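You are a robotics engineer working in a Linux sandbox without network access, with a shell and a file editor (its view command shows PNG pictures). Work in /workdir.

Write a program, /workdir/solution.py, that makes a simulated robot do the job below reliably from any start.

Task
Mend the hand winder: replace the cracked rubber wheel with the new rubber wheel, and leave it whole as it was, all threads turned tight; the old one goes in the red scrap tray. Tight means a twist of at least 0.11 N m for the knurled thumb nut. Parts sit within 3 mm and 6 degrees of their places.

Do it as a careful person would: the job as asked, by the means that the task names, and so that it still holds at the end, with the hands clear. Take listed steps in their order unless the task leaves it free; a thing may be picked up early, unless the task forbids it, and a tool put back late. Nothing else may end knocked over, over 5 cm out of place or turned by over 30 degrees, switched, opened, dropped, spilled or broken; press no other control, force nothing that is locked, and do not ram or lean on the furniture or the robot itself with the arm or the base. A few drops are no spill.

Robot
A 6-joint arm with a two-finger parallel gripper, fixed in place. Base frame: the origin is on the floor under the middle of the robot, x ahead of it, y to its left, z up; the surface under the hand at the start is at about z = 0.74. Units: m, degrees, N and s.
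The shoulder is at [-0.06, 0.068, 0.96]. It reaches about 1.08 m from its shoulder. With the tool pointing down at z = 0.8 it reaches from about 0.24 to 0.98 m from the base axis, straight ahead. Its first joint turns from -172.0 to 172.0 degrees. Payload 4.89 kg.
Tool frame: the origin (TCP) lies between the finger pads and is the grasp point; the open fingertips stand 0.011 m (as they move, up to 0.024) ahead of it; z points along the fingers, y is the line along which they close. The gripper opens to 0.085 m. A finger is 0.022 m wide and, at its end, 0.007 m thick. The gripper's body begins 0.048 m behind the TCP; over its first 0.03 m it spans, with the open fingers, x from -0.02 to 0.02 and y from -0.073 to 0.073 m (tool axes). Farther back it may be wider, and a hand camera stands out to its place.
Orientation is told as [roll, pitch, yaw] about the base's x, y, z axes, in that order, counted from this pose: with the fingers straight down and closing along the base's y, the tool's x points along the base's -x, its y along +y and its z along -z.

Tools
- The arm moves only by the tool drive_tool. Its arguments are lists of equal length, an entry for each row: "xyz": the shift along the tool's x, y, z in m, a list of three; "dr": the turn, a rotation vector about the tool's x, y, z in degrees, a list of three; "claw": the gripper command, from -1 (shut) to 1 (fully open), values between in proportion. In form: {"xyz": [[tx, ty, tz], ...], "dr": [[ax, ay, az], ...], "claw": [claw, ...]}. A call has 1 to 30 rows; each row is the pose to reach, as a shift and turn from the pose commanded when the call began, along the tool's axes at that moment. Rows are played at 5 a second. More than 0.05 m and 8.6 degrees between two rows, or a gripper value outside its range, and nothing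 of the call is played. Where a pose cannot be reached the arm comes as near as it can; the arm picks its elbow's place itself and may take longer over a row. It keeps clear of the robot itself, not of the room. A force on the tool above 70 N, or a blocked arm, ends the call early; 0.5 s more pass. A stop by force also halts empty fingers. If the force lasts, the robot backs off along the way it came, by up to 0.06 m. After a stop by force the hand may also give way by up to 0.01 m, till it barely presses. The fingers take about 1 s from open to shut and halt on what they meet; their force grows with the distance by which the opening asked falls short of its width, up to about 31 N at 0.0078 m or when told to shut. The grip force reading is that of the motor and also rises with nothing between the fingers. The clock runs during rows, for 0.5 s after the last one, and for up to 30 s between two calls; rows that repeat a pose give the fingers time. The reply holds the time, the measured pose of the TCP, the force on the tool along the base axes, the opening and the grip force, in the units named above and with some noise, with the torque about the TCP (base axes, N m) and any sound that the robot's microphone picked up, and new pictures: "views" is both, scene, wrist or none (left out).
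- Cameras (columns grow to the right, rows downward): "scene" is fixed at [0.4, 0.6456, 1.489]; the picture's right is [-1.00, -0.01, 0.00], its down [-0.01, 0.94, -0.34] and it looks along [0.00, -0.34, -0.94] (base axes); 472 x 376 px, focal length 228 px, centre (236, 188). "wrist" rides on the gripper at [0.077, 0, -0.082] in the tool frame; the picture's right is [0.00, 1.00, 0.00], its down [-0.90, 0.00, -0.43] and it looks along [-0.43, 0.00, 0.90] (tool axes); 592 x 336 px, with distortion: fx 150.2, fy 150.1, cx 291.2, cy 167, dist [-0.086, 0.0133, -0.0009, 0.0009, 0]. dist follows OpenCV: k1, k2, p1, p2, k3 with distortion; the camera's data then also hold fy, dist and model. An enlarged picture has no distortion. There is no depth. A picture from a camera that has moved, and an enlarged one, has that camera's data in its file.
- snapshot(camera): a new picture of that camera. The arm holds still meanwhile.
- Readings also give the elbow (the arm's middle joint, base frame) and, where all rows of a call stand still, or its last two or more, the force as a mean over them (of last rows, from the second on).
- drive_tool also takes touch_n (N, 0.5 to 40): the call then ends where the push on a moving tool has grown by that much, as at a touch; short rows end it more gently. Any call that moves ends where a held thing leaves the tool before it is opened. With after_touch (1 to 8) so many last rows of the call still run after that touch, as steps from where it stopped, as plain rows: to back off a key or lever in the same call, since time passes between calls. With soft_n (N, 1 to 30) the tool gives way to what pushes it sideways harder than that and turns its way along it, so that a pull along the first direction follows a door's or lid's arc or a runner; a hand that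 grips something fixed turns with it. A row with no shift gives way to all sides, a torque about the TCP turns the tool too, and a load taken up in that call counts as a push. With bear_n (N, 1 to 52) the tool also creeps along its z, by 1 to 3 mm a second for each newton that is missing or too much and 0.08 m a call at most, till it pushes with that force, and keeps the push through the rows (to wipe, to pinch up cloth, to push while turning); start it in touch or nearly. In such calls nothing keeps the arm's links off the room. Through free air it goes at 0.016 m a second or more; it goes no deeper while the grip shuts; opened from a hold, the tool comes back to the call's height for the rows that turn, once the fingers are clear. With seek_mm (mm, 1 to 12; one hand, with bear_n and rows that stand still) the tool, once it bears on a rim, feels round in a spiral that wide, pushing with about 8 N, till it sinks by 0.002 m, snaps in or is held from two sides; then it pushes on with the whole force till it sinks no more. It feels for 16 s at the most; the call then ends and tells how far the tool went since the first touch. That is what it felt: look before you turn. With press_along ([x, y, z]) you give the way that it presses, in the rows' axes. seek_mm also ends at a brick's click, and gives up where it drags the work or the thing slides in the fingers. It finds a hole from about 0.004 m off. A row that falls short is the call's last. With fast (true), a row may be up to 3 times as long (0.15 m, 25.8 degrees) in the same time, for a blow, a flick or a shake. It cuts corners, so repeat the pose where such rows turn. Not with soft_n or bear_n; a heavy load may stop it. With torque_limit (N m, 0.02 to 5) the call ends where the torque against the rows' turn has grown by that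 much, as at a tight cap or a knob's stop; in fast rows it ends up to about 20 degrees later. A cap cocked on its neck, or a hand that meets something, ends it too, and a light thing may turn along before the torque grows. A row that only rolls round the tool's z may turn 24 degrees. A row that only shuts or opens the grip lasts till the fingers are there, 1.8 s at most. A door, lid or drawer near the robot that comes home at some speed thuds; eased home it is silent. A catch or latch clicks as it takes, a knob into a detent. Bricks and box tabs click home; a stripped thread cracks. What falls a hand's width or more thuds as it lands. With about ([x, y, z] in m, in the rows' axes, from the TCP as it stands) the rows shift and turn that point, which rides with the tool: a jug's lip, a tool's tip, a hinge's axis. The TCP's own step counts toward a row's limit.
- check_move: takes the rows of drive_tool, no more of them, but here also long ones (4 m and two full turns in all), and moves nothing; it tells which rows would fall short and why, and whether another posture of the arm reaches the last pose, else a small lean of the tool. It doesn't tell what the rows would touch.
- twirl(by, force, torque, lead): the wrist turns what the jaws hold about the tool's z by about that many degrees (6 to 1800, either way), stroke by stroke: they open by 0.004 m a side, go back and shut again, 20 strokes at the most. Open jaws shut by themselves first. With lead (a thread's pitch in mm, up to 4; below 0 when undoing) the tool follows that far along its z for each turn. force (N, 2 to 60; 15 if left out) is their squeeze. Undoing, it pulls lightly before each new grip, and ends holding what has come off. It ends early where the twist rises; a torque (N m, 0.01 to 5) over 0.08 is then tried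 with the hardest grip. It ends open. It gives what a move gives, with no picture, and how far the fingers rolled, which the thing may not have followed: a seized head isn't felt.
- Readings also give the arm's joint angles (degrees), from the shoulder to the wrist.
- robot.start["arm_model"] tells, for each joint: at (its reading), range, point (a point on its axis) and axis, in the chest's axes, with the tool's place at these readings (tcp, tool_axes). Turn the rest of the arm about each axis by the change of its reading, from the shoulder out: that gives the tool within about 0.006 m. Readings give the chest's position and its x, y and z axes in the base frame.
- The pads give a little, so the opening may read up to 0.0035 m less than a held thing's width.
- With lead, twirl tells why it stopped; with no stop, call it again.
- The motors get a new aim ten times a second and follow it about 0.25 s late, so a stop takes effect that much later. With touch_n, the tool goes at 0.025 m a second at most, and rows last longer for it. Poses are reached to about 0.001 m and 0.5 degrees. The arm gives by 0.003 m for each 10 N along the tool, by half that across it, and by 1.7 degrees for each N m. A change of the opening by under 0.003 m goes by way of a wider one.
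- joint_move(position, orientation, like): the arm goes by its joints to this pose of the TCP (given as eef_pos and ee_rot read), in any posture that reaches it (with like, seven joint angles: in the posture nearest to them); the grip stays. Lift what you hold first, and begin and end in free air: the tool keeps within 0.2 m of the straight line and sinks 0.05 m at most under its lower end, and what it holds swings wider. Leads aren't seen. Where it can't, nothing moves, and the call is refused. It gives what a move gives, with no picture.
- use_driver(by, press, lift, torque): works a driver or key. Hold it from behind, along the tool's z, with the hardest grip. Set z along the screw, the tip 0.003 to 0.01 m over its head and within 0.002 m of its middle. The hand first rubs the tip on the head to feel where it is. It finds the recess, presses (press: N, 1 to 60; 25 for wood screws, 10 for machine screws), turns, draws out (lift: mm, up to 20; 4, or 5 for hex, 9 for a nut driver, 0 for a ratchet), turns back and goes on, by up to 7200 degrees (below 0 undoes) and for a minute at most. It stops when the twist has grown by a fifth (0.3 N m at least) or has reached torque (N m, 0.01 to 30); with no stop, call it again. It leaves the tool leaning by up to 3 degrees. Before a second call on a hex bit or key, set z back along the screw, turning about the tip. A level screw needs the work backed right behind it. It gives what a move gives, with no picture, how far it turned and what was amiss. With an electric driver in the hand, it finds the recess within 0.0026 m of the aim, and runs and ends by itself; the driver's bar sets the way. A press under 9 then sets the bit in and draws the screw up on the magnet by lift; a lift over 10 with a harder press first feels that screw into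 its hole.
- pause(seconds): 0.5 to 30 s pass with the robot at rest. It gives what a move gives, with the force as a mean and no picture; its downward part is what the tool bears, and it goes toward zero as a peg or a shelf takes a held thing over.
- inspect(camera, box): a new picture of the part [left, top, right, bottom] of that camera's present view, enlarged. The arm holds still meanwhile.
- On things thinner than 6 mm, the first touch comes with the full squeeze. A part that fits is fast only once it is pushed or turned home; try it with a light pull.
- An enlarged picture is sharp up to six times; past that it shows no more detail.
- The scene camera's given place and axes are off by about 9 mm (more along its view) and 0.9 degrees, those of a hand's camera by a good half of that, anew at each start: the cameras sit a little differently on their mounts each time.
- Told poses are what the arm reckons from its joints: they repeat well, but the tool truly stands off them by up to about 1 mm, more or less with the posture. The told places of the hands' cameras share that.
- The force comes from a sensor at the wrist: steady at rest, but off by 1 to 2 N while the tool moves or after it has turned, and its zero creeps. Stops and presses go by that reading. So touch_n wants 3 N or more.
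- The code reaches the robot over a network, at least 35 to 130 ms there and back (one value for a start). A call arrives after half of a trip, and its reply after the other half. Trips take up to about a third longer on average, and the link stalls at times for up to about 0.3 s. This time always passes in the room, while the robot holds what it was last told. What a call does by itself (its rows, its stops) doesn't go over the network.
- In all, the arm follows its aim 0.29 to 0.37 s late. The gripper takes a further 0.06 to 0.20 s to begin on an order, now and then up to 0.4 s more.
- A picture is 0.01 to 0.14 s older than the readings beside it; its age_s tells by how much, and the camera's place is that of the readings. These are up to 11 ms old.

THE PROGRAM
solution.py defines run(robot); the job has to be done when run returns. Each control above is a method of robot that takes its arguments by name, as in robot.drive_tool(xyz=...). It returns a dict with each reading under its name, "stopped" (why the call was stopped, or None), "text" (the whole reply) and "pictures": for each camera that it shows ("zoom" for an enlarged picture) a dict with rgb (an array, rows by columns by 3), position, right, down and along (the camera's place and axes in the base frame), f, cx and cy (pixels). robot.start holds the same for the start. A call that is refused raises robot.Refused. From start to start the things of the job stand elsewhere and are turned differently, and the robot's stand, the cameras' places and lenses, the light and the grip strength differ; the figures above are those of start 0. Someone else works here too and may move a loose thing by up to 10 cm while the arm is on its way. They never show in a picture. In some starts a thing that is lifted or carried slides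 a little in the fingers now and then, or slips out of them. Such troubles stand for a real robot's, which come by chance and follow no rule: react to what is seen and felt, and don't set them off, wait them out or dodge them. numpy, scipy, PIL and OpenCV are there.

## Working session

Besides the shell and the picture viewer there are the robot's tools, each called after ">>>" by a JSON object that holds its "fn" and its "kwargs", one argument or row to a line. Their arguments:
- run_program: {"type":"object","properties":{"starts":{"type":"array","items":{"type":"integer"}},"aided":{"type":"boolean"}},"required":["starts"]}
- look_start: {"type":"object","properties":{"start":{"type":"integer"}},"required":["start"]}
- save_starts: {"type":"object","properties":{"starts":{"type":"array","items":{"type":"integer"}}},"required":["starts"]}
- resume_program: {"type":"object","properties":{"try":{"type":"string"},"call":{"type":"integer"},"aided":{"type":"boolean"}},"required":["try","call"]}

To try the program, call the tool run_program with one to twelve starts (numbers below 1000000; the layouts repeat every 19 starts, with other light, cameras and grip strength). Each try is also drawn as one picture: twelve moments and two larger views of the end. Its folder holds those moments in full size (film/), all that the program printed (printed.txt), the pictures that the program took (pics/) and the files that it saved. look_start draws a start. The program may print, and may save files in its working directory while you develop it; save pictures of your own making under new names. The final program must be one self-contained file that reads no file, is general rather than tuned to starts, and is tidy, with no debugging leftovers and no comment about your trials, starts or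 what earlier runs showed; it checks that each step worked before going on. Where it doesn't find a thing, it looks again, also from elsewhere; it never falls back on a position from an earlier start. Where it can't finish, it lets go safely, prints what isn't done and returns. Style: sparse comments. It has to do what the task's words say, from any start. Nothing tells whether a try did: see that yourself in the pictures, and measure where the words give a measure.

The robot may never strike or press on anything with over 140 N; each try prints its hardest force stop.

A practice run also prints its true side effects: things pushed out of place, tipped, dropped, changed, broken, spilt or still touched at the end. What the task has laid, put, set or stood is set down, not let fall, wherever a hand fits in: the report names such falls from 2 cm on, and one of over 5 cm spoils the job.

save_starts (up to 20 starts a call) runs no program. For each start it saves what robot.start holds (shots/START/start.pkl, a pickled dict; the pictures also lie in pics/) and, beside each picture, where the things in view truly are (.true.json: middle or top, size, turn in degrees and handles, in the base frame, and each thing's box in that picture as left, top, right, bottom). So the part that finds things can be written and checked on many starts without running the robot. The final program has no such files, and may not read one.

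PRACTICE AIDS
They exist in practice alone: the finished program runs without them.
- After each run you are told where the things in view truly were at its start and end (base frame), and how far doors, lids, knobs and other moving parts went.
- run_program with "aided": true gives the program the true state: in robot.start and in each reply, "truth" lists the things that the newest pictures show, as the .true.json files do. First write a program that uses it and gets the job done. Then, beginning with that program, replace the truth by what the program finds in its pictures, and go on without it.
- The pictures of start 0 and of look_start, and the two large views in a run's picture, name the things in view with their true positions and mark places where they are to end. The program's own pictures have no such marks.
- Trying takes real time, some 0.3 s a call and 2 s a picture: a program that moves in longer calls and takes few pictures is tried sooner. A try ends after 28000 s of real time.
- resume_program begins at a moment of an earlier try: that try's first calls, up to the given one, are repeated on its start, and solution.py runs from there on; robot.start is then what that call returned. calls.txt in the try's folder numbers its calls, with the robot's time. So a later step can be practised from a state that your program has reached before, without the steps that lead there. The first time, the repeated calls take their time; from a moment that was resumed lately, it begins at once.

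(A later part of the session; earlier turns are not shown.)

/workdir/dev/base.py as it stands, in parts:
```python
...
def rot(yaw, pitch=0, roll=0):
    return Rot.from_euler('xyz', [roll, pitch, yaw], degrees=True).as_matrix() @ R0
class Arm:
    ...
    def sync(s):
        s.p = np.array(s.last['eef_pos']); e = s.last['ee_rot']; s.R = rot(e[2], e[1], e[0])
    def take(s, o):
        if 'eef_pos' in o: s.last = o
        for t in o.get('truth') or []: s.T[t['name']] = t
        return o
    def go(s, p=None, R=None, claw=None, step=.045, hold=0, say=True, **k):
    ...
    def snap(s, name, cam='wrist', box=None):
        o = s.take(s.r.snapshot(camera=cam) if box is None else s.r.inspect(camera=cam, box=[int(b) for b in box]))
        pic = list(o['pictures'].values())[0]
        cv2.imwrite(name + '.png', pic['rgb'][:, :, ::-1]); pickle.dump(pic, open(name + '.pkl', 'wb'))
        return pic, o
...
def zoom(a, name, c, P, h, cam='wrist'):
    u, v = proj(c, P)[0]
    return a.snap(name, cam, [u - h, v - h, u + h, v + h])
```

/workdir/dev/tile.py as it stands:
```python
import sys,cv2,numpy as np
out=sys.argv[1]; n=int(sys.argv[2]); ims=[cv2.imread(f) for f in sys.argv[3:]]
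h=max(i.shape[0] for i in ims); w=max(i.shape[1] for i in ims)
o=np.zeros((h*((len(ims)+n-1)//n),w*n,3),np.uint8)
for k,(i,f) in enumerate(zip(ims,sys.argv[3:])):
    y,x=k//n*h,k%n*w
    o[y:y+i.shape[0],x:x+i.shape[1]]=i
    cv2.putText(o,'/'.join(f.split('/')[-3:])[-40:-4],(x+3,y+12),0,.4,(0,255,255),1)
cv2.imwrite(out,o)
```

```bash
cd /workdir/runs/004_start4; grep -v -e chest -e elbow printed.txt | cut -c1-170 | awk '{printf "%s%s", $0, ($0 ~ /^(time_s|eef|ee_rot|ft_|mean|width|grip|joint|fingers)/ ? " | " : "\n")}' | cut -c1-330; python3 /workdir/dev/tile.py /workdir/v/a.png 3 a0.png a0z.png a1.png a1z.png a2.png a2z.png b0.png b5.png b7.png
cd /workdir; python3 -c "
import json,pickle
for s in range(19):
  for ss in (s,s+19):
    T={}
    for c in ['scene','wrist']:
        for t in json.load(open(f'shots/{ss}/pics/000_{c}.true.json'))['things']:
            T[t['name']]=t
    d=pickle.load(open(f'shots/{ss}/start.pkl','rb')); w=d['pictures']['wrist']
    print(ss,[(t.get('centre',t.get('top')),t.get('tilt')) for n,t in T.items() if n in ('new rubber wheel','winder leaflet')], d['eef_pos'], (w['position']-d['eef_pos']).round(4), w['along'].round(3), w['f'],w['cx'],w['cy'])
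"
```

```text
go [0.534 0.5   0.775] -> [0.5341, 0.5001, 0.7746] [-0.2, 0.0, 90.1] F [3.1, -2.9, 3.3] [0.3, 0.59, 0.0] w 0.0504 0.0 None t 3.8
go [0.534 0.5   0.755] -> [0.5343, 0.5003, 0.7611] [-0.1, 0.0, 90.1] F [-0.1, 0.5, 0.7] [-0.05, 0.01, -0.01] w 0.0504 0.1 stopped in row 18: the force on the tool changed
time_s: 7.9 | eef_pos: [0.5343, 0.5003, 0.7611] | ee_rot: [-0.1, 0.0, 90.1] | ft_force: [-0.1, 0.5, 0.7] | ft_torque: [-0.05, 0.01, -0.01] | width: 0.0504 | gripper_force: 0.1 | joint angles: [35.3, 43.0, 0.0, 90.2, 133.2, 90.1, -54.8] | joints allow a turn about the tool's z of: [230.0, -120.0] | stopped in row 18: the force on
time_s: 9.0 | eef_pos: [0.5343, 0.5003, 0.7611] | ee_rot: [-0.2, 0.0, 90.1] | ft_force: [-0.1, 0.2, 0.3] | mean force: [-0.18, 0.21, 0.43] | ft_torque: [-0.05, 0.01, 0.0] | width: 0.0504 | gripper_force: 0.4 | joint angles: [35.3, 43.0, 0.0, 90.2, 133.3, 90.1, -54.8] | go [0.534 0.5   0.78 ] -> [0.5331, 0.5, 0.7797] [-0.2, 0.0, 
go [0.534 0.5   0.775] -> [0.5333, 0.4998, 0.7747] [-0.2, 0.0, 90.1] F [0.4, 0.1, -0.4] [-0.02, 0.07, 0.0] w 0.0284 0.0 None t 11.5
go [0.534 0.5   0.755] -> [0.5335, 0.4993, 0.764] [-0.1, 0.0, 90.1] F [0.3, 0.1, 0.4] [-0.02, 0.04, -0.01] w 0.0284 0.1 stopped in row 14: the force on the tool changed b
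time_s: 14.9 | eef_pos: [0.5335, 0.4993, 0.764] | ee_rot: [-0.1, 0.0, 90.1] | ft_force: [0.3, 0.1, 0.4] | ft_torque: [-0.02, 0.04, -0.01] | width: 0.0284 | gripper_force: 0.1 | joint angles: [35.3, 42.6, 0.0, 90.4, 133.1, 90.1, -54.8] | joints allow a turn about the tool's z of: [230.0, -120.0] | stopped in row 14: the force on 
time_s: 16.0 | eef_pos: [0.5336, 0.4993, 0.764] | ee_rot: [-0.2, 0.0, 90.1] | ft_force: [0.4, 0.4, 0.0] | mean force: [0.24, 0.42, 0.19] | ft_torque: [-0.05, 0.05, 0.0] | width: 0.0284 | gripper_force: 0.0 | joint angles: [35.3, 42.6, 0.0, 90.4, 133.1, 90.1, -54.8] | go [0.534 0.5   0.78 ] -> [0.5343, 0.5004, 0.7795] [-0.2, 0.0,
go [0.534 0.5   0.85 ] -> [0.5344, 0.5003, 0.8499] [-0.2, 0.0, 90.1] F [-0.4, 0.2, -0.6] [-0.04, -0.07, -0.04] w 0.0424 0.1 None t 18.1
go [0.534 0.617 0.85 ] -> [0.5349, 0.6174, 0.8498] [0.3, 0.3, 44.8] F [-1.3, 1.1, -1.7] [-0.1, -0.26, -0.01] w 0.0424 0.0 None t 20.0
go [0.534 0.617 0.809] -> [0.5347, 0.6173, 0.8085] [0.0, 0.1, 44.9] F [-1.4, 1.6, -0.9] [-0.17, -0.27, 0.0] w 0.0424 0.1 None t 21.8
go [0.534 0.617 0.809] -> [0.5348, 0.6172, 0.8086] [0.0, 0.1, 44.9] F [-1.8, 1.3, -1.1] [-0.13, -0.32, 0.0] w 0.0264 25.5 None t 24.2
time_s: 57.4 | eef_pos: [0.5344, 0.6169, 0.8093] | ee_rot: [0.1, 0.0, 44.4] | ft_force: [-1.3, 1.6, -1.6] | mean force: [-1.38, 1.66, -1.56] | ft_torque: [-0.18, -0.26, -0.02] | width: 0.0388 | gripper_force: 0.1 | joint angles: [42.5, 49.2, 0.0, 69.2, 118.4, 89.9, -1.9] | fingers rolled: -180.0 | {'name': 'knurled thumb nut', '
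time_s: 82.2 | eef_pos: [0.5342, 0.6165, 0.8101] | ee_rot: [0.3, 0.0, 44.6] | ft_force: [-1.7, 1.2, -1.8] | mean force: [-1.82, 1.3, -1.81] | ft_torque: [-0.12, -0.32, -0.01] | width: 0.0388 | gripper_force: 0.1 | joint angles: [42.4, 49.1, 0.0, 69.3, 118.4, 89.7, -2.2] | fingers rolled: -180.0 | {'name': 'knurled thumb nut', 'c
time_s: 121.4 | eef_pos: [0.5346, 0.6165, 0.811] | ee_rot: [0.7, 0.0, 44.4] | ft_force: [-1.6, 1.5, -1.5] | mean force: [-1.71, 1.58, -1.53] | ft_torque: [-0.16, -0.29, -0.02] | width: 0.0388 | gripper_force: 0.1 | joint angles: [42.3, 49.0, 0.0, 69.3, 118.3, 89.3, -2.1] | fingers rolled: -360.0 | {'name': 'knurled thumb nut', '
time_s: 160.7 | eef_pos: [0.5346, 0.6162, 0.8115] | ee_rot: [1.5, 0.1, 44.1] | ft_force: [-1.3, 1.7, -1.0] | mean force: [-1.33, 1.8, -1.4] | ft_torque: [-0.19, -0.24, -0.02] | width: 0.0388 | gripper_force: 0.1 | joint angles: [42.0, 48.9, 0.0, 69.3, 118.1, 88.5, -2.1] | fingers rolled: -360.0 | {'name': 'knurled thumb nut', 'c
time_s: 202.5 | eef_pos: [0.5348, 0.6164, 0.8125] | ee_rot: [1.4, 0.2, 44.1] | ft_force: [-1.8, 1.2, -1.8] | mean force: [-1.69, 1.39, -1.65] | ft_torque: [-0.13, -0.31, -0.02] | width: 0.0388 | gripper_force: 0.1 | joint angles: [42.1, 49.0, 0.0, 69.1, 117.8, 88.6, -2.1] | fingers rolled: -360.0 | {'name': 'knurled thumb nut', 
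time_s: 241.9 | eef_pos: [0.5354, 0.617, 0.8129] | ee_rot: [1.9, 0.0, 44.2] | ft_force: [-1.4, 1.6, -1.6] | mean force: [-1.57, 1.66, -1.48] | ft_torque: [-0.17, -0.25, -0.02] | width: 0.0388 | gripper_force: 0.0 | joint angles: [41.9, 48.9, 0.0, 69.2, 118.1, 88.1, -2.3] | fingers rolled: -360.0 | {'name': 'knurled thumb nut', '
time_s: 281.4 | eef_pos: [0.5349, 0.6163, 0.8188] | ee_rot: [2.1, 0.0, 44.1] | ft_force: [-1.1, 1.5, -1.8] | ft_torque: [-0.15, -0.22, -0.03] | width: 0.0264 | gripper_force: 43.1 | joint angles: [41.8, 48.4, 0.0, 69.2, 117.4, 87.9, -2.3] | fingers rolled: -360.0 | strokes: 4
{'name': 'knurled thumb nut', 'centre': [0.534, 0.617, 0.8], 'size': [0.026, 0.026, 0.015], 'yaw': 4.0, 'tilt': 1, 'foot_top_z': [0.792, 0.807]}
0 [([0.386, 0.558, 0.746], 0)] [0.1681, 0.4598, 1.063] [-0.0754 -0.0012  0.0809] [ 0.428  0.    -0.904] 150.2 291.2 167.0
19 [([0.387, 0.558, 0.746], 0)] [0.1042, 0.4656, 1.0307] [-0.0762  0.0018  0.081 ] [ 0.432  0.001 -0.902] 150.2 291.2 167.0
1 [([0.538, -0.257, 0.746], 0)] [0.341, -0.326, 1.0242] [-0.0766 -0.0012  0.0814] [ 0.429  0.001 -0.903] 150.2 291.2 167.0
20 [([0.538, -0.257, 0.746], 0), ([0.912, -0.291, 0.873], 0)] [0.5784, -0.0618, 1.0229] [-0.0754  0.001   0.081 ] [ 0.429 -0.001 -0.903] 150.2 291.2 167.0
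2 [([0.487, 0.534, 0.746], 0)] [0.2398, 0.3983, 1.0381] [-0.0761 -0.0011  0.081 ] [ 0.433  0.    -0.902] 150.2 291.2 167.0
21 [([0.487, 0.534, 0.746], 0)] [0.1293, 0.4645, 1.09] [-0.0784 -0.0014  0.0807] [ 0.433 -0.    -0.902] 150.2 291.2 167.0
3 [([0.38, 0.353, 0.746], 0)] [0.4335, 0.4354, 1.0213] [-0.0753  0.      0.081 ] [ 0.429  0.002 -0.903] 150.2 291.2 167.0
22 [([0.38, 0.353, 0.746], 0)] [0.5602, 0.022, 1.0698] [-0.0783  0.0012  0.0809] [ 0.43   0.001 -0.903] 150.2 291.2 167.0
4 [([0.459, 0.42, 0.746], 0)] [0.5705, 0.2613, 1.0491] [-0.0768  0.0015  0.0809] [ 0.431 -0.001 -0.902] 150.2 291.2 167.0
23 [([0.459, 0.42, 0.746], 0), ([0.515, 0.767, 0.873], 0)] [0.2288, 0.5391, 1.0458] [-0.0778  0.0019  0.0806] [ 0.432 -0.    -0.902] 150.2 291.2 167.0
5 [([0.293, 0.522, 0.75], 0)] [0.0435, 0.5549, 1.0802] [-0.0771  0.0019  0.0811] [ 0.428  0.001 -0.904] 150.2 291.2 167.0
24 [([0.293, 0.522, 0.75], 0)] [0.5867, 0.1637, 1.029] [-0.0754 -0.0007  0.081 ] [ 0.429 -0.    -0.903] 150.2 291.2 167.0
6 [([0.28, 0.614, 0.748], 8)] [0.4455, 0.3439, 1.0812] [-0.0783 -0.0003  0.081 ] [ 0.431 -0.001 -0.902] 150.2 291.2 167.0
25 [] [-0.0065, 0.5605, 1.091] [-0.0762 -0.0016  0.0807] [ 0.43  -0.001 -0.903] 150.2 291.2 167.0
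7 [([0.531, 0.499, 0.746], 0)] [0.4384, 0.4184, 1.1023] [-0.0775 -0.0012  0.081 ] [ 0.429 -0.001 -0.903] 150.2 291.2 167.0
26 [([0.531, 0.499, 0.746], 0)] [0.6269, 0.1551, 1.0283] [-0.0788 -0.0001  0.081 ] [ 0.428 -0.002 -0.904] 150.2 291.2 167.0
8 [([0.103, 0.678, 0.746], 0)] [0.4413, 0.1725, 1.0762] [-0.0746 -0.0002  0.0811] [ 0.43   0.001 -0.903] 150.2 291.2 167.0
27 [([0.103, 0.678, 0.746], 0)] [0.0547, 0.4908, 1.0865] [-0.0777  0.0018  0.081 ] [ 0.431  0.001 -0.902] 150.2 291.2 167.0
9 [([0.496, 0.521, 0.746], 0)] [-0.0514, 0.4316, 1.0349] [-0.0762  0.0011  0.081 ] [ 0.431 -0.    -0.902] 150.2 291.2 167.0
28 [([0.496, 0.521, 0.746], 0)] [0.5182, 0.2135, 1.0261] [-0.0771  0.002   0.0811] [ 0.431  0.001 -0.902] 150.2 291.2 167.0
10 [([0.3, 0.563, 0.746], 0), ([0.444, 0.805, 0.873], 0)] [0.4199, 0.4792, 1.0322] [-0.0757 -0.001   0.0809] [ 0.431 -0.    -0.902] 150.2 291.2 167.0
29 [([0.299, 0.563, 0.746], 0)] [0.2258, 0.5023, 1.095] [-0.0782 -0.0019  0.081 ] [ 0.43  -0.001 -0.903] 150.2 291.2 167.0
11 [([0.435, 0.43, 0.746], 0)] [0.5248, 0.1965, 1.0128] [-0.0785  0.0004  0.0808] [ 0.43  -0.    -0.903] 150.2 291.2 167.0
30 [([0.435, 0.43, 0.746], 0)] [0.1266, 0.4794, 1.0604] [-0.0754 -0.0003  0.0808] [ 0.431  0.001 -0.902] 150.2 291.2 167.0
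12 [([0.629, 0.114, 0.746], 0)] [0.3045, -0.366, 1.0669] [-0.0774  0.0012  0.081 ] [ 0.43   0.002 -0.903] 150.2 291.2 167.0
31 [([0.629, 0.114, 0.746], 0)] [0.2386, -0.3064, 1.0984] [-0.0754 -0.0004  0.0811] [ 0.429 -0.    -0.903] 150.2 291.2 167.0
13 [([0.404, 0.392, 0.746], 0)] [0.4787, 0.0755, 1.1172] [-0.0756 -0.0015  0.081 ] [ 0.432 -0.001 -0.902] 150.2 291.2 167.0
32 [([0.404, 0.393, 0.746], 0)] [0.5452, 0.1305, 1.0772] [-0.0764  0.0021  0.0784] [ 0.431  0.001 -0.902] 150.2 291.2 167.0
14 [([0.439, 0.551, 0.746], 0)] [0.4692, 0.3829, 1.0539] [-0.0761  0.0015  0.0812] [ 0.428 -0.    -0.904] 150.2 291.2 167.0
33 [([0.439, 0.551, 0.746], 0)] [0.397, 0.1976, 1.1096] [-0.0777 -0.0019  0.0807] [ 0.431 -0.002 -0.902] 150.2 291.2 167.0
15 [([0.533, 0.639, 0.746], 0)] [0.2927, 0.338, 1.1102] [-0.0766 -0.0014  0.081 ] [ 0.431  0.001 -0.902] 150.2 291.2 167.0
34 [([0.533, 0.639, 0.746], 0)] [0.5426, 0.1042, 1.0945] [-0.0756 -0.0008  0.0811] [ 0.43  -0.002 -0.903] 150.2 291.2 167.0
16 [([0.458, 0.503, 0.746], 0)] [0.0301, 0.5749, 1.1071] [-0.0755 -0.0009  0.0807] [ 0.43  -0.    -0.903] 150.2 291.2 167.0
35 [([0.458, 0.503, 0.746], 0)] [-0.0253, 0.5887, 1.0659] [-0.076   0.0014  0.0812] [ 0.43  -0.001 -0.903] 150.2 291.2 167.0
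17 [([0.309, 0.678, 0.746], 0)] [0.4333, 0.1878, 1.0543] [-0.0757 -0.0007  0.0808] [ 0.431  0.001 -0.902] 150.2 291.2 167.0
36 [([0.31, 0.678, 0.746], 0), ([0.338, 0.824, 0.873], 0)] [0.4159, 0.4786, 1.0967] [-0.0766  0.0012  0.0812] [ 0.431 -0.    -0.902] 150.2 291.2 167.0
18 [([0.301, 0.616, 0.746], 0)] [0.2533, 0.3749, 1.1121] [-0.0751 -0.0003  0.0808] [ 0.43  -0.002 -0.903] 150.2 291.2 167.0
37 [([0.301, 0.616, 0.746], 0)] [0.4736, 0.2801, 1.0946] [-0.0759  0.0008  0.0806] [ 0.432  0.001 -0.902] 150.2 291.2 167.0[ WARN:0@0.058] global loadsave.cpp:275 findDecoder imread_('b7.png'): can't open/read file: check file path/integrity
Traceback (most recent call last):
  File "/workdir/dev/tile.py", line 3, in <module>
    h=max(i.shape[0] for i in ims); w=max(i.shape[1] for i in ims)
  File "/workdir/dev/tile.py", line 3, in <genexpr>
    h=max(i.shape[0] for i in ims); w=max(i.shape[1] for i in ims)
          ^^^^^^^
AttributeError: 'NoneType' object has no attribute 'shape'
```

View /workdir/v/a.png

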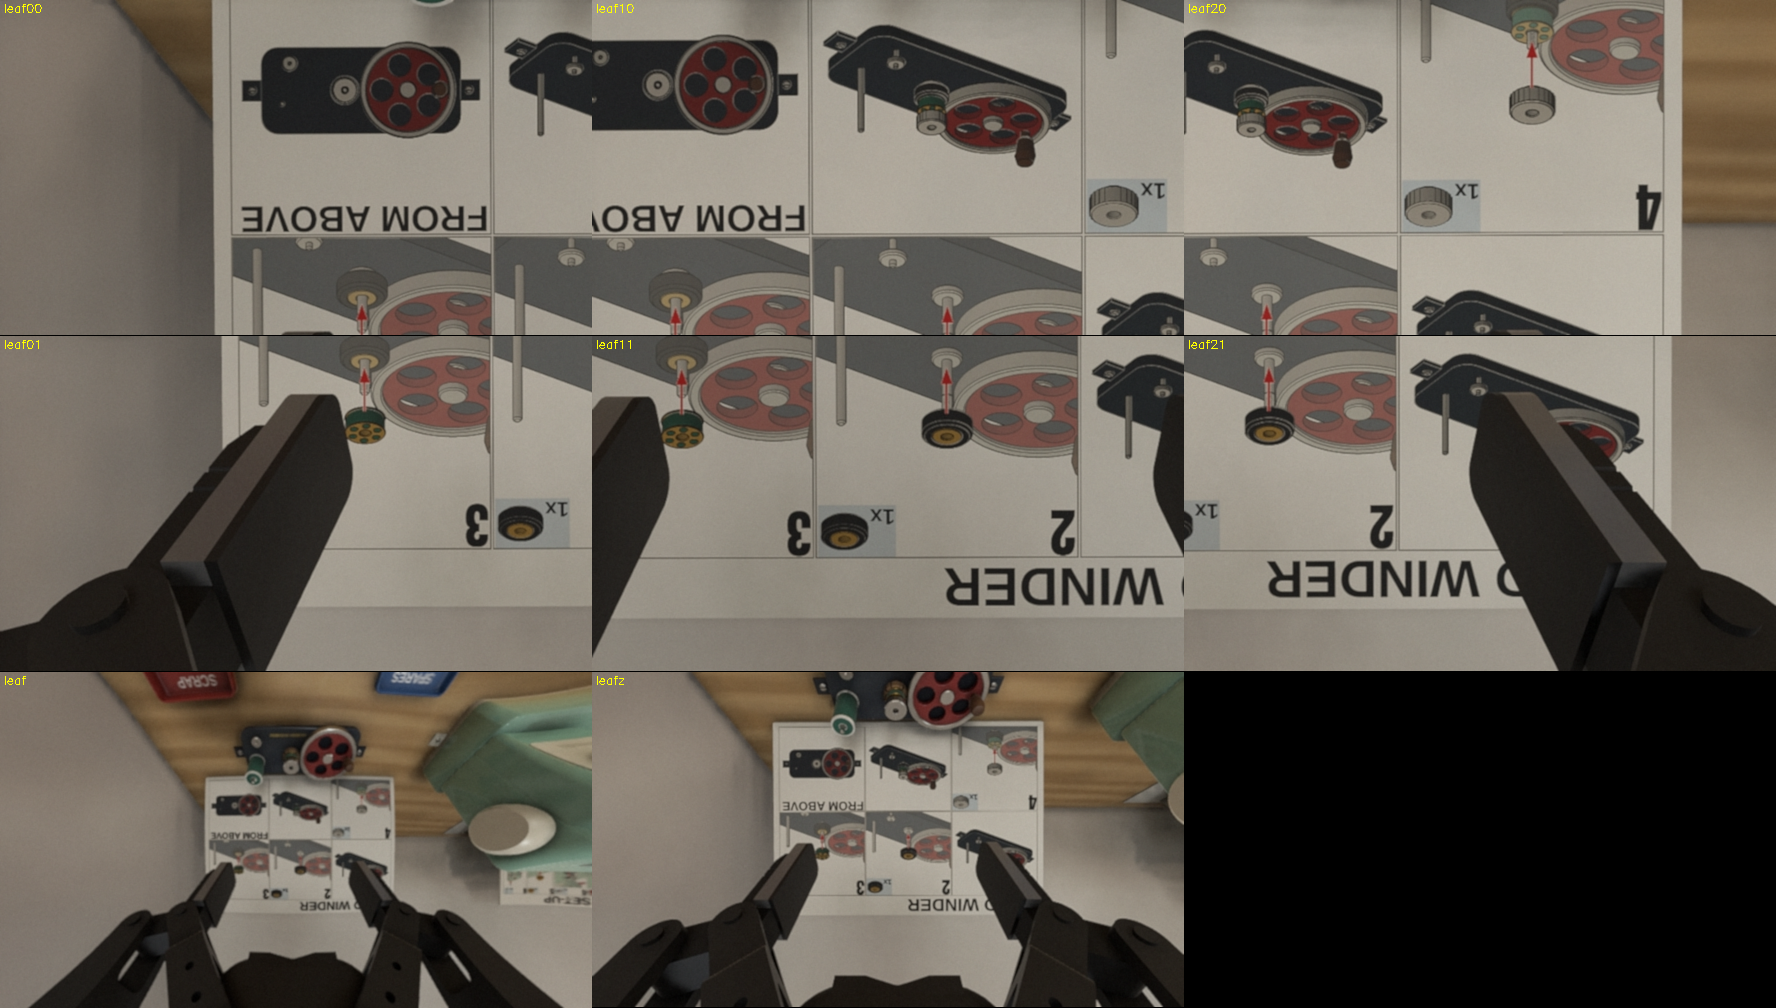

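```bash
cd /workdir/runs/004_start4; grep -e knurled -e stopped printed.txt | cut -c1-200; python3 /workdir/dev/tile.py /workdir/v/a.png 3 a0.png a0z.png a1.png a1z.png a2.png a2z.png b0.png b5.png b6.png; ls -la --time-style=full-iso . pics | head -30
```

```text
go [0.534 0.5   0.755] -> [0.5343, 0.5003, 0.7611] [-0.1, 0.0, 90.1] F [-0.1, 0.5, 0.7] [-0.05, 0.01, -0.01] w 0.0504 0.1 stopped in row 18: the force on the tool changed by as much as was asked; the 
stopped in row 18: the force on the tool changed by as much as was asked; the commanded pose now lies on the row's line, as far along as the tool got
go [0.534 0.5   0.755] -> [0.5335, 0.4993, 0.764] [-0.1, 0.0, 90.1] F [0.3, 0.1, 0.4] [-0.02, 0.04, -0.01] w 0.0284 0.1 stopped in row 14: the force on the tool changed by as much as was asked; the co
stopped in row 14: the force on the tool changed by as much as was asked; the commanded pose now lies on the row's line, as far along as the tool got
strokes: 4 ['stopped', 'text', 'time_s', 'eef_pos', 'ee_rot', 'ft_force', 'mean force', 'ft_torque', 'width', 'gripper_force', 'joint angles', 'elbow', 'chest position', 'chest axes', 'fingers rolled'
{'name': 'knurled thumb nut', 'centre': [0.534, 0.617, 0.789], 'size': [0.026, 0.026, 0.015], 'yaw': -180.0, 'tilt': 0, 'foot_top_z': [0.782, 0.797]}
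strokes: 3 ['stopped', 'text', 'time_s', 'eef_pos', 'ee_rot', 'ft_force', 'mean force', 'ft_torque', 'width', 'gripper_force', 'joint angles', 'elbow', 'chest position', 'chest axes', 'fingers rolled'
{'name': 'knurled thumb nut', 'centre': [0.534, 0.617, 0.79], 'size': [0.026, 0.026, 0.015], 'yaw': 1.0, 'tilt': 0, 'foot_top_z': [0.782, 0.797]}
strokes: 4 ['stopped', 'text', 'time_s', 'eef_pos', 'ee_rot', 'ft_force', 'mean force', 'ft_torque', 'width', 'gripper_force', 'joint angles', 'elbow', 'chest position', 'chest axes', 'fingers rolled'
{'name': 'knurled thumb nut', 'centre': [0.534, 0.617, 0.79], 'size': [0.026, 0.026, 0.015], 'yaw': 0.0, 'tilt': 0, 'foot_top_z': [0.783, 0.798]}
strokes: 4 ['stopped', 'text', 'time_s', 'eef_pos', 'ee_rot', 'ft_force', 'mean force', 'ft_torque', 'width', 'gripper_force', 'joint angles', 'elbow', 'chest position', 'chest axes', 'fingers rolled'
{'name': 'knurled thumb nut', 'centre': [0.534, 0.617, 0.791], 'size': [0.026, 0.026, 0.015], 'yaw': 0.0, 'tilt': 0, 'foot_top_z': [0.784, 0.799]}
strokes: 4 ['stopped', 'text', 'time_s', 'eef_pos', 'ee_rot', 'ft_force', 'mean force', 'ft_torque', 'width', 'gripper_force', 'joint angles', 'elbow', 'chest position', 'chest axes', 'fingers rolled'
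{'name': 'knurled thumb nut', 'centre': [0.534, 0.617, 0.793], 'size': [0.026, 0.026, 0.015], 'yaw': 1.0, 'tilt': 0, 'foot_top_z': [0.785, 0.8]}
strokes: 4 ['stopped', 'text', 'time_s', 'eef_pos', 'ee_rot', 'ft_force', 'mean force', 'ft_torque', 'width', 'gripper_force', 'joint angles', 'elbow', 'chest position', 'chest axes', 'fingers rolled'
{'name': 'knurled thumb nut', 'centre': [0.534, 0.617, 0.794], 'size': [0.026, 0.026, 0.015], 'yaw': 2.0, 'tilt': 0, 'foot_top_z': [0.786, 0.801]}
stopped: it has come off its thread and is still held ['stopped', 'text', 'time_s', 'eef_pos', 'ee_rot', 'ft_force', 'ft_torque', 'width', 'gripper_force', 'joint angles', 'elbow', 'chest position', '
{'name': 'knurled thumb nut', 'centre': [0.534, 0.617, 0.8], 'size': [0.026, 0.026, 0.015], 'yaw': 4.0, 'tilt': 1, 'foot_top_z': [0.792, 0.807]}
.:
total 12092
drwxr-xr-x 4 agent agent    4096 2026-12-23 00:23:51.014612315 +0000 .
drwxr-xr-x 5 agent agent    4096 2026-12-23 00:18:15.842627367 +0000 ..
-rw-r--r-- 1 agent agent  597364 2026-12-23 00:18:35.567560474 +0000 a0.pkl
-rw-r--r-- 1 agent agent  263011 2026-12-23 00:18:35.562626481 +0000 a0.png
-rw-r--r-- 1 agent agent  595480 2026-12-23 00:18:36.597698992 +0000 a0z.pkl
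-rw-r--r-- 1 agent agent  260609 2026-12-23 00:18:36.594626435 +0000 a0z.png
-rw-r--r-- 1 agent agent  597364 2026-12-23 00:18:38.973746646 +0000 a1.pkl
-rw-r--r-- 1 agent agent  264150 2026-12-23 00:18:38.970626328 +0000 a1.png
-rw-r--r-- 1 agent agent  595480 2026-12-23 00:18:39.793951328 +0000 a1z.pkl
-rw-r--r-- 1 agent agent  269750 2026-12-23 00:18:39.790626291 +0000 a1z.png
-rw-r--r-- 1 agent agent  597364 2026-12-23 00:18:43.029437377 +0000 a2.pkl
-rw-r--r-- 1 agent agent  271382 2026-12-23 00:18:43.026626146 +0000 a2.png
-rw-r--r-- 1 agent agent  595480 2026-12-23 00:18:43.879372224 +0000 a2z.pkl
-rw-r--r-- 1 agent agent  273343 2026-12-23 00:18:43.874626108 +0000 a2z.png
-rw-r--r-- 1 agent agent  595480 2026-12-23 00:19:17.054813111 +0000 b0.pkl
-rw-r--r-- 1 agent agent  269118 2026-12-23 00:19:17.050624618 +0000 b0.png
-rw-r--r-- 1 agent agent  595480 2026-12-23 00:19:43.708044299 +0000 b1.pkl
-rw-r--r-- 1 agent agent  273877 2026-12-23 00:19:43.702623421 +0000 b1.png
-rw-r--r-- 1 agent agent  595480 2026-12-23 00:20:24.675847176 +0000 b2.pkl
-rw-r--r-- 1 agent agent  272989 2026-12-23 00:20:24.670621581 +0000 b2.png
-rw-r--r-- 1 agent agent  595480 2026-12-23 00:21:05.918051723 +0000 b3.pkl
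-rw-r--r-- 1 agent agent  271252 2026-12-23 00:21:05.914619729 +0000 b3.png
-rw-r--r-- 1 agent agent  595480 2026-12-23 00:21:46.640075899 +0000 b4.pkl
-rw-r--r-- 1 agent agent  272382 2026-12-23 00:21:46.634617900 +0000 b4.png
-rw-r--r-- 1 agent agent  595480 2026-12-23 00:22:28.279053917 +0000 b5.pkl
-rw-r--r-- 1 agent agent  273858 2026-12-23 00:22:28.274616030 +0000 b5.png
-rw-r--r-- 1 agent agent  595480 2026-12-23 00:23:16.809698177 +0000 b6.pkl
-rw-r--r-- 1 agent agent  274983 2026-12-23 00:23:16.806613851 +0000 b6.png
```

View /workdir/v/a.png

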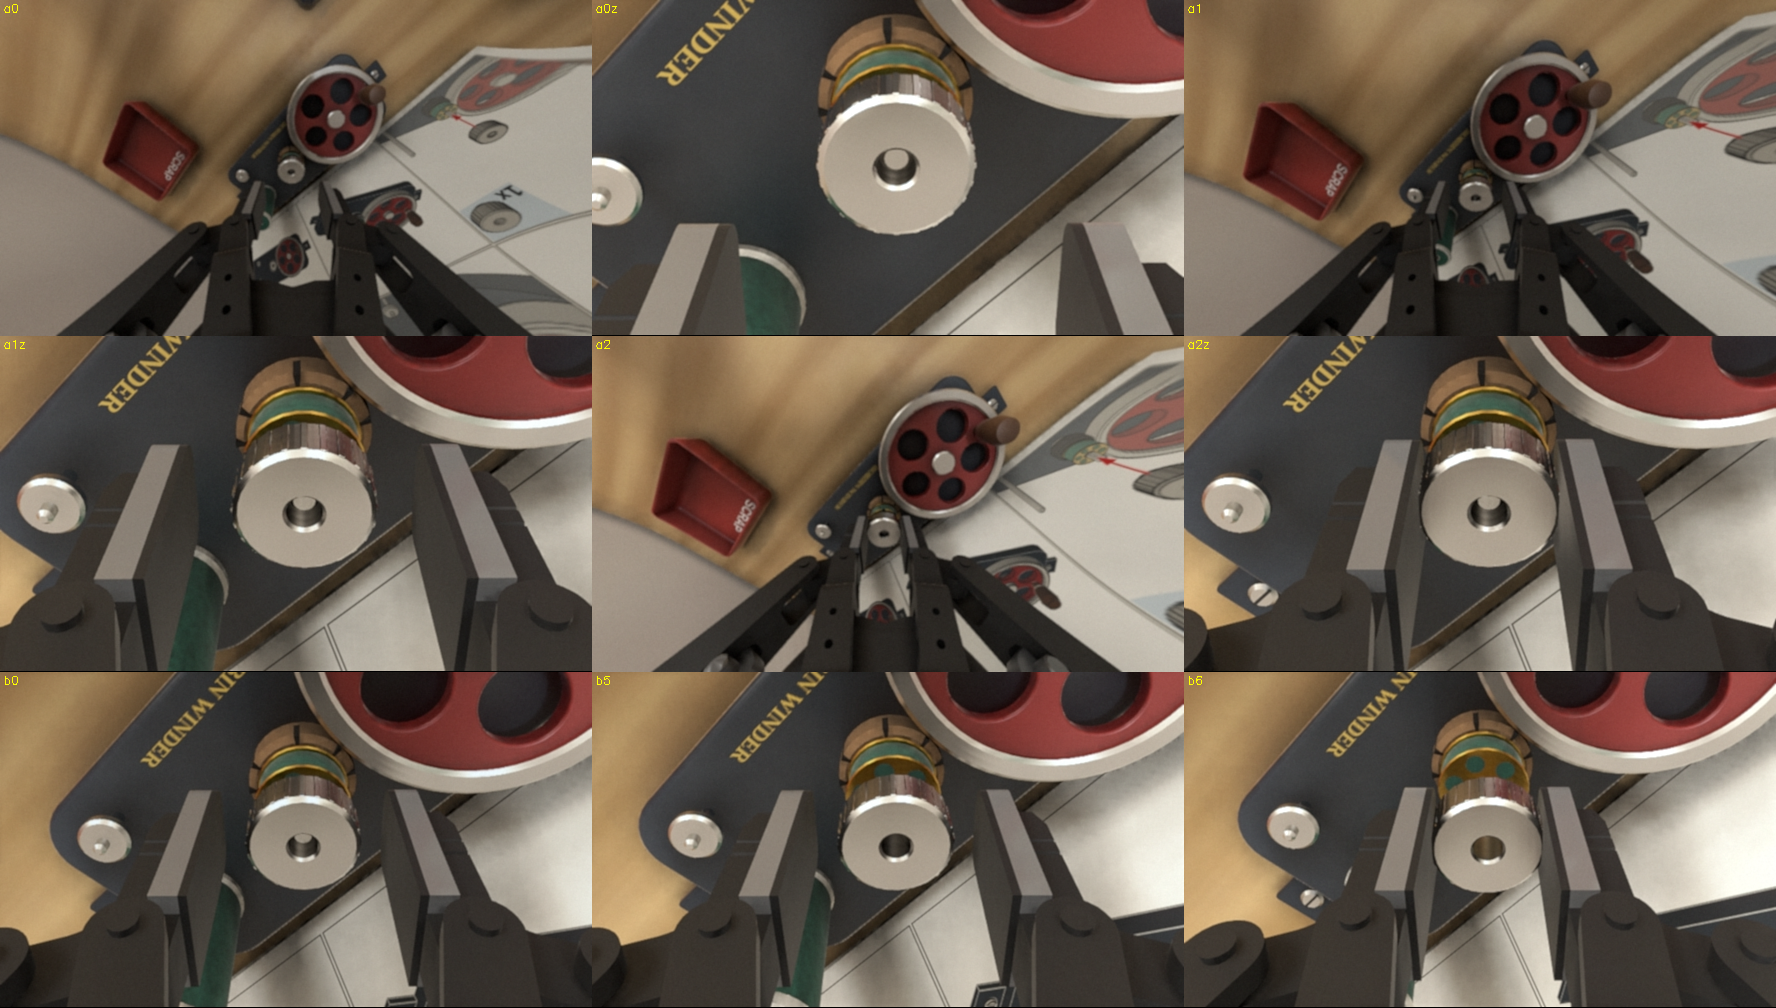

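```bash
cd /workdir; cat >> dev/base.py <<'EOF'
def cl(w): return float(np.clip(w/.085*2-1,-1,1))
def show(tag,o):
    print(tag, o['eef_pos'], o['ee_rot'], 'F', o.get('mean force',o['ft_force']), o['ft_torque'], 'w', o['width'], o['gripper_force'], o['stopped'], 't', o['time_s'], {k:o[k] for k in o if k not in ('stopped', 'text', 'time_s', 'eef_pos', 'ee_rot', 'ft_force', 'mean force', 'ft_torque', 'width', 'gripper_force', 'joint angles', 'elbow', 'chest position', 'chest axes','truth','pictures')})
def rows(a, R, tag='rows', **k):
    o = a.take(a.r.drive_tool(xyz=[[0,0,float(r[0])] for r in R], dr=[[0,0,float(r[1])] for r in R], claw=[float(r[2]) for r in R], **k))
    show(tag,o); a.claw=R[-1][2]
    if o['stopped']: a.sync()
    else:
        a.p = a.p + a.R @ [0,0,R[-1][0]]; a.R = a.R @ Rot.from_rotvec([0,0,R[-1][1]], degrees=True).as_matrix()
    return o
def exact(a, p, R, n=3, claw=None):
    a.go(p, R, hold=2, claw=claw)
    for i in range(n):
        if np.linalg.norm(np.array(a.last['eef_pos'])-p)<.00025: break
        a.sync(); a.go(p, R, hold=2)
def pics(a, name, P, h=36):
    c, o = a.snap(name); zoom(a, name+'z', c, P, h)
    json.dump({'truth':o.get('truth'),'pos':a.last['eef_pos'],'rot':a.last['ee_rot']},open(name+'.json','w'))
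    print(name,[(t['name'][:7],t['centre'],t['tilt'],t['yaw']) for t in o.get('truth',[]) if t['name'][:4] in ('knur','bras','crac','new ')])
EOF
cat dev/base.py > solution.py; cat >> solution.py <<'EOF'
def run(robot):
    a = Arm(robot)
    N = np.array([0.534, 0.617, 0.])
    Z = lambda z: np.array([0,0,z])
    a.go([N[0], .5, .9], rot(90), claw=cl(.04))
    for i,(yaw,z) in enumerate([(180,.85),(90,.85),(0,.85),(0,.92)]):
        a.go(N+Z(z), rot(yaw), hold=2); pics(a, f'cal{i}', N+Z(.796))
    exact(a, N+Z(.826), rot(0), claw=-1.)
    a.go(N+Z(.815), step=.001, touch_n=4); show('p',a.take(robot.pause(seconds=.5)))
    exact(a, N+Z(.83), rot(0))
    a.go(claw=cl(.036))
    exact(a, N+Z(.808), rot(0))
    OP, SH = cl(.034), cl(.018)
    rows(a, [(0,0,SH)]*3, 'shut')
    for i in range(6): rows(a, [(0,-1.,SH)]*2, 'brk')
    rows(a, [(0,-22*(i+1),SH) for i in range(8)]+[(-.002,-176,SH)]*3, 'stroke')
    rows(a, [(.0015,0,SH),(.0015,0,OP)]+[(.0015,22.75*(i+1),OP) for i in range(8)], 'back')
    for k in range(14):
        f0=rows(a, [(0,0,SH)]*3, 'shut')['mean force']
        o=rows(a, [(0,-22.5*(i+1),SH) for i in range(8)]+[(-.002,-180,SH)]*3, f'stroke{k}')
        if k>8: pics(a, f's{k}', N+Z(.8))
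        if k>3 and o['mean force'][2]-f0[2]>-1.5 and k>9: break
        rows(a, [(.0015,0,SH),(.0015,0,OP)]+[(.0015,22.5*(i+1),OP) for i in range(8)], 'back')
    a.go(N+Z(.83), step=.003, touch_n=8)
    a.go(N+Z(.835), rot(90)); pics(a, 'nutheld', a.p-Z(.012))
    A=np.array([.56,.52,0]); B=np.array([.49,.52,0])
    a.go(A+Z(.83)); a.go(A+Z(.773)); a.go(A+Z(.76), step=.001, touch_n=4); pics(a,'nutdown',A+Z(.755))
    a.go(claw=cl(.04)); a.go(A+Z(.83),hold=2); pics(a,'nuttable',A+Z(.755))
    a.go(N+Z(.83), rot(0), hold=2); pics(a,'bob0',N+Z(.78))
    exact(a, N+Z(.794), rot(0)); rows(a, [(0,0,cl(.018))]*3, 'shut'); pics(a,'bob1',N+Z(.78))
    a.go(N+Z(.83), step=.003, touch_n=8); pics(a,'bob2',a.p-Z(.012))
    a.go(B+Z(.83), rot(90)); a.go(B+Z(.771)); a.go(B+Z(.76), step=.001, touch_n=4); pics(a,'bobdown',B+Z(.752))
    a.go(claw=cl(.042)); a.go(B+Z(.83),hold=2); pics(a,'bobtable',B+Z(.752))
    a.go(N+Z(.83), rot(0), hold=2); pics(a,'old0',N+Z(.77))
    exact(a, N+Z(.780), rot(0)); rows(a, [(0,0,cl(.022))]*3, 'shut'); pics(a,'old1',N+Z(.77))
    a.go(N+Z(.83), step=.003, touch_n=12); pics(a,'old2',a.p-Z(.012))
    T=np.array([.664,.482,0])
    a.go(T+Z(.83)); a.go(T+Z(.774)); a.go(T+Z(.76), step=.001, touch_n=4); pics(a,'olddown',T+Z(.756))
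    a.go(claw=cl(.044)); a.go(T+Z(.83),hold=2); pics(a,'oldtray',T+Z(.756))
    a.go(N+Z(.84), rot(0), hold=2); pics(a,'spin0',N+Z(.78))
    a.go([N[0], N[1]-.06, .83], rot(90), claw=1.)
    a.go([N[0], N[1]-.06, .80], rot(90, -40),hold=2); pics(a,'spin1',N+Z(.775))
    a.go([N[0], N[1]-.06, .84], rot(90))
    a.go([.525, .46, .78], rot(90, -40),hold=2); pics(a,'side',A+Z(.75),30); pics(a,'sideb',B+Z(.75),30)
    a.go([.525, .46, .84], rot(90))
EOF
```

```text
(no output)
```

>>> {"fn": "run_program", "kwargs": {
  "starts": [4],
  "aided": true
}}

```text
start 4: the program ran to its end; ended at 217 s after 144 calls; force stops 0; side effects: none; picture: runs/006_start4/film.png
truly, at the start (base frame, m): new rubber wheel middle [0.459, 0.42, 0.746], turned -160.0 degrees; brass bobbin middle [0.534, 0.617, 0.775], turned 0.0 degrees; knurled thumb nut middle [0.534, 0.617, 0.788], turned 0.0 degrees; cracked rubber wheel middle [0.534, 0.617, 0.763], turned 0.0 degrees; red scrap tray top [0.664, 0.482, 0.744], turned 180.0 degrees; red scrap tray middle [0.664, 0.482, 0.752], turned 0.0 degrees; blue spares tray middle [0.369, 0.482, 0.748], turned 0.0 degrees
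truly, at the end (base frame, m): new rubber wheel middle [0.459, 0.42, 0.746], turned -160.0 degrees; brass bobbin middle [0.49, 0.52, 0.746], turned 90.0 degrees; knurled thumb nut middle [0.56, 0.52, 0.747], turned -87.0 degrees; cracked rubber wheel middle [0.664, 0.483, 0.75], turned 1.0 degrees; red scrap tray top [0.664, 0.482, 0.744], turned 180.0 degrees; red scrap tray middle [0.664, 0.482, 0.752], turned 0.0 degrees; winder crank middle [0.466, 0.617, 0.764], turned to 0.0 degrees (shut 0.0, open 360.0); blue spares tray middle [0.369, 0.482, 0.748], turned 0.0 degrees; winder reel middle [0.6, 0.631, 0.779], turned 180.0 degrees; winder leaflet middle [0.515, 0.767, 0.873], turned 0.0 degrees; green pattern dial middle [0.213, 0.535, 0.896], turned to -60.0 degrees (shut -60.0, open 60.0)
truly, parts that move: winder crank turns from 0 (shut) to 360 (open) degrees: 0 at the start, 0 to 0 on the way, 0 at the end; green pattern dial turns from -60 (shut) to 60 (open) degrees: -60 at the start, -60 to -60 on the way, -60 at the end
[-0.1, 0.0, 0.2]
ft_force: [0.3, 0.0, -0.1]
ft_torque: [0.02, 0.01, 0.0]
width: 0.03
gripper_force: 41.1
joint angles: [28.6, 51.7, 0.0, 71.2, 122.9, 90.0, 28.4]
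elbow: [0.3498, 0.166, 1.223]
joints allow a turn about the tool's z of: [140.0, -200.0]
chest position: [-0.0002, -0.0001, 0.9601]
chest axes: [[1.0, 0.0, 0.0], [0.0, 1.0, 0.0], [0.0, 0.0, 1.0]]
stopped in row 11: the force on the tool changed by as much as was asked; the commanded pose now lies on the row's line, as far along as the tool got
olddown [('knurled', [0.56, 0.52, 0.747], 0, -87.0), ('cracked', [0.664, 0.483, 0.751], 1, 1.0)]
go [0.6651 0.4829 0.7679] -> [0.665, 0.4829, 0.7679] [-0.1, 0.0, 0.2] F [-0.3, 0.0, 0.0] [0.0, -0.04, 0.0] w 0.0444 0.1 None t 200.6
go [0.664 0.482 0.83 ] -> [0.6638, 0.4817, 0.8297] [-0.1, 0.0, 0.2] F [0.1, -0.2, -0.6] [0.03, 0.02, -0.03] w 0.0444 0.1 None t 202.2
oldtray [('brass b', [0.49, 0.52, 0.746], 0, 90.0), ('knurled', [0.56, 0.52, 0.747], 0, -87.0), ('cracked', [0.664, 0.483, 0.75], 0, 1.0)]
go [0.534 0.617 0.84 ] -> [0.5341, 0.617, 0.84] [0.3, -0.1, -0.3] F [-0.1, -0.3, 0.0] [0.06, -0.02, 0.0] w 0.0444 0.1 None t 204.5
spin0 [('new rub', [0.459, 0.42, 0.746], 0, -160.0), ('brass b', [0.49, 0.52, 0.746], 0, 90.0), ('knurled', [0.56, 0.52, 0.747], 0, -87.0), ('cracked', [0.664, 0.483, 0.75], 0, 1.0)]
go [0.534 0.557 0.83 ] -> [0.5348, 0.5565, 0.8298] [0.0, 0.0, 90.0] F [3.4, -2.4, 3.2] [0.22, 0.64, -0.02] w 0.0852 0.1 None t 207.9
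go [0.534 0.557 0.8  ] -> [0.5337, 0.5568, 0.7998] [0.1, -40.0, 89.7] F [5.0, -3.8, 3.4] [0.08, 0.62, 0.57] w 0.0852 0.2 None t 210.0
spin1 [('brass b', [0.49, 0.52, 0.746], 0, 90.0), ('knurled', [0.56, 0.52, 0.747], 0, -87.0), ('cracked', [0.664, 0.483, 0.75], 0, 1.0)]
go [0.534 0.557 0.84 ] -> [0.5336, 0.5573, 0.8396] [-0.1, -0.3, 89.8] F [3.8, -2.9, 2.3] [0.28, 0.69, -0.03] w 0.0852 0.0 None t 212.0
go [0.525 0.46  0.78 ] -> [0.5249, 0.4602, 0.7794] [-0.1, -40.2, 89.7] F [5.2, -3.4, 3.9] [-0.02, 0.64, 0.59] w 0.0852 0.1 None t 214.2
side [('new rub', [0.459, 0.42, 0.746], 0, -160.0), ('brass b', [0.49, 0.52, 0.746], 0, 90.0), ('knurled', [0.56, 0.52, 0.747], 0, -87.0), ('cracked', [0.664, 0.483, 0.75], 0, 1.0)]
sideb [('new rub', [0.459, 0.42, 0.746], 0, -160.0), ('brass b', [0.49, 0.52, 0.746], 0, 90.0), ('knurled', [0.56, 0.52, 0.747], 0, -87.0), ('cracked', [0.664, 0.483, 0.75], 0, 1.0)]
go [0.525 0.46  0.84 ] -> [0.5249, 0.4598, 0.8396] [-0.2, -0.4, 89.7] F [3.3, -3.4, 2.6] [0.36, 0.61, -0.03] w 0.0852 0.1 None t 216.6
```

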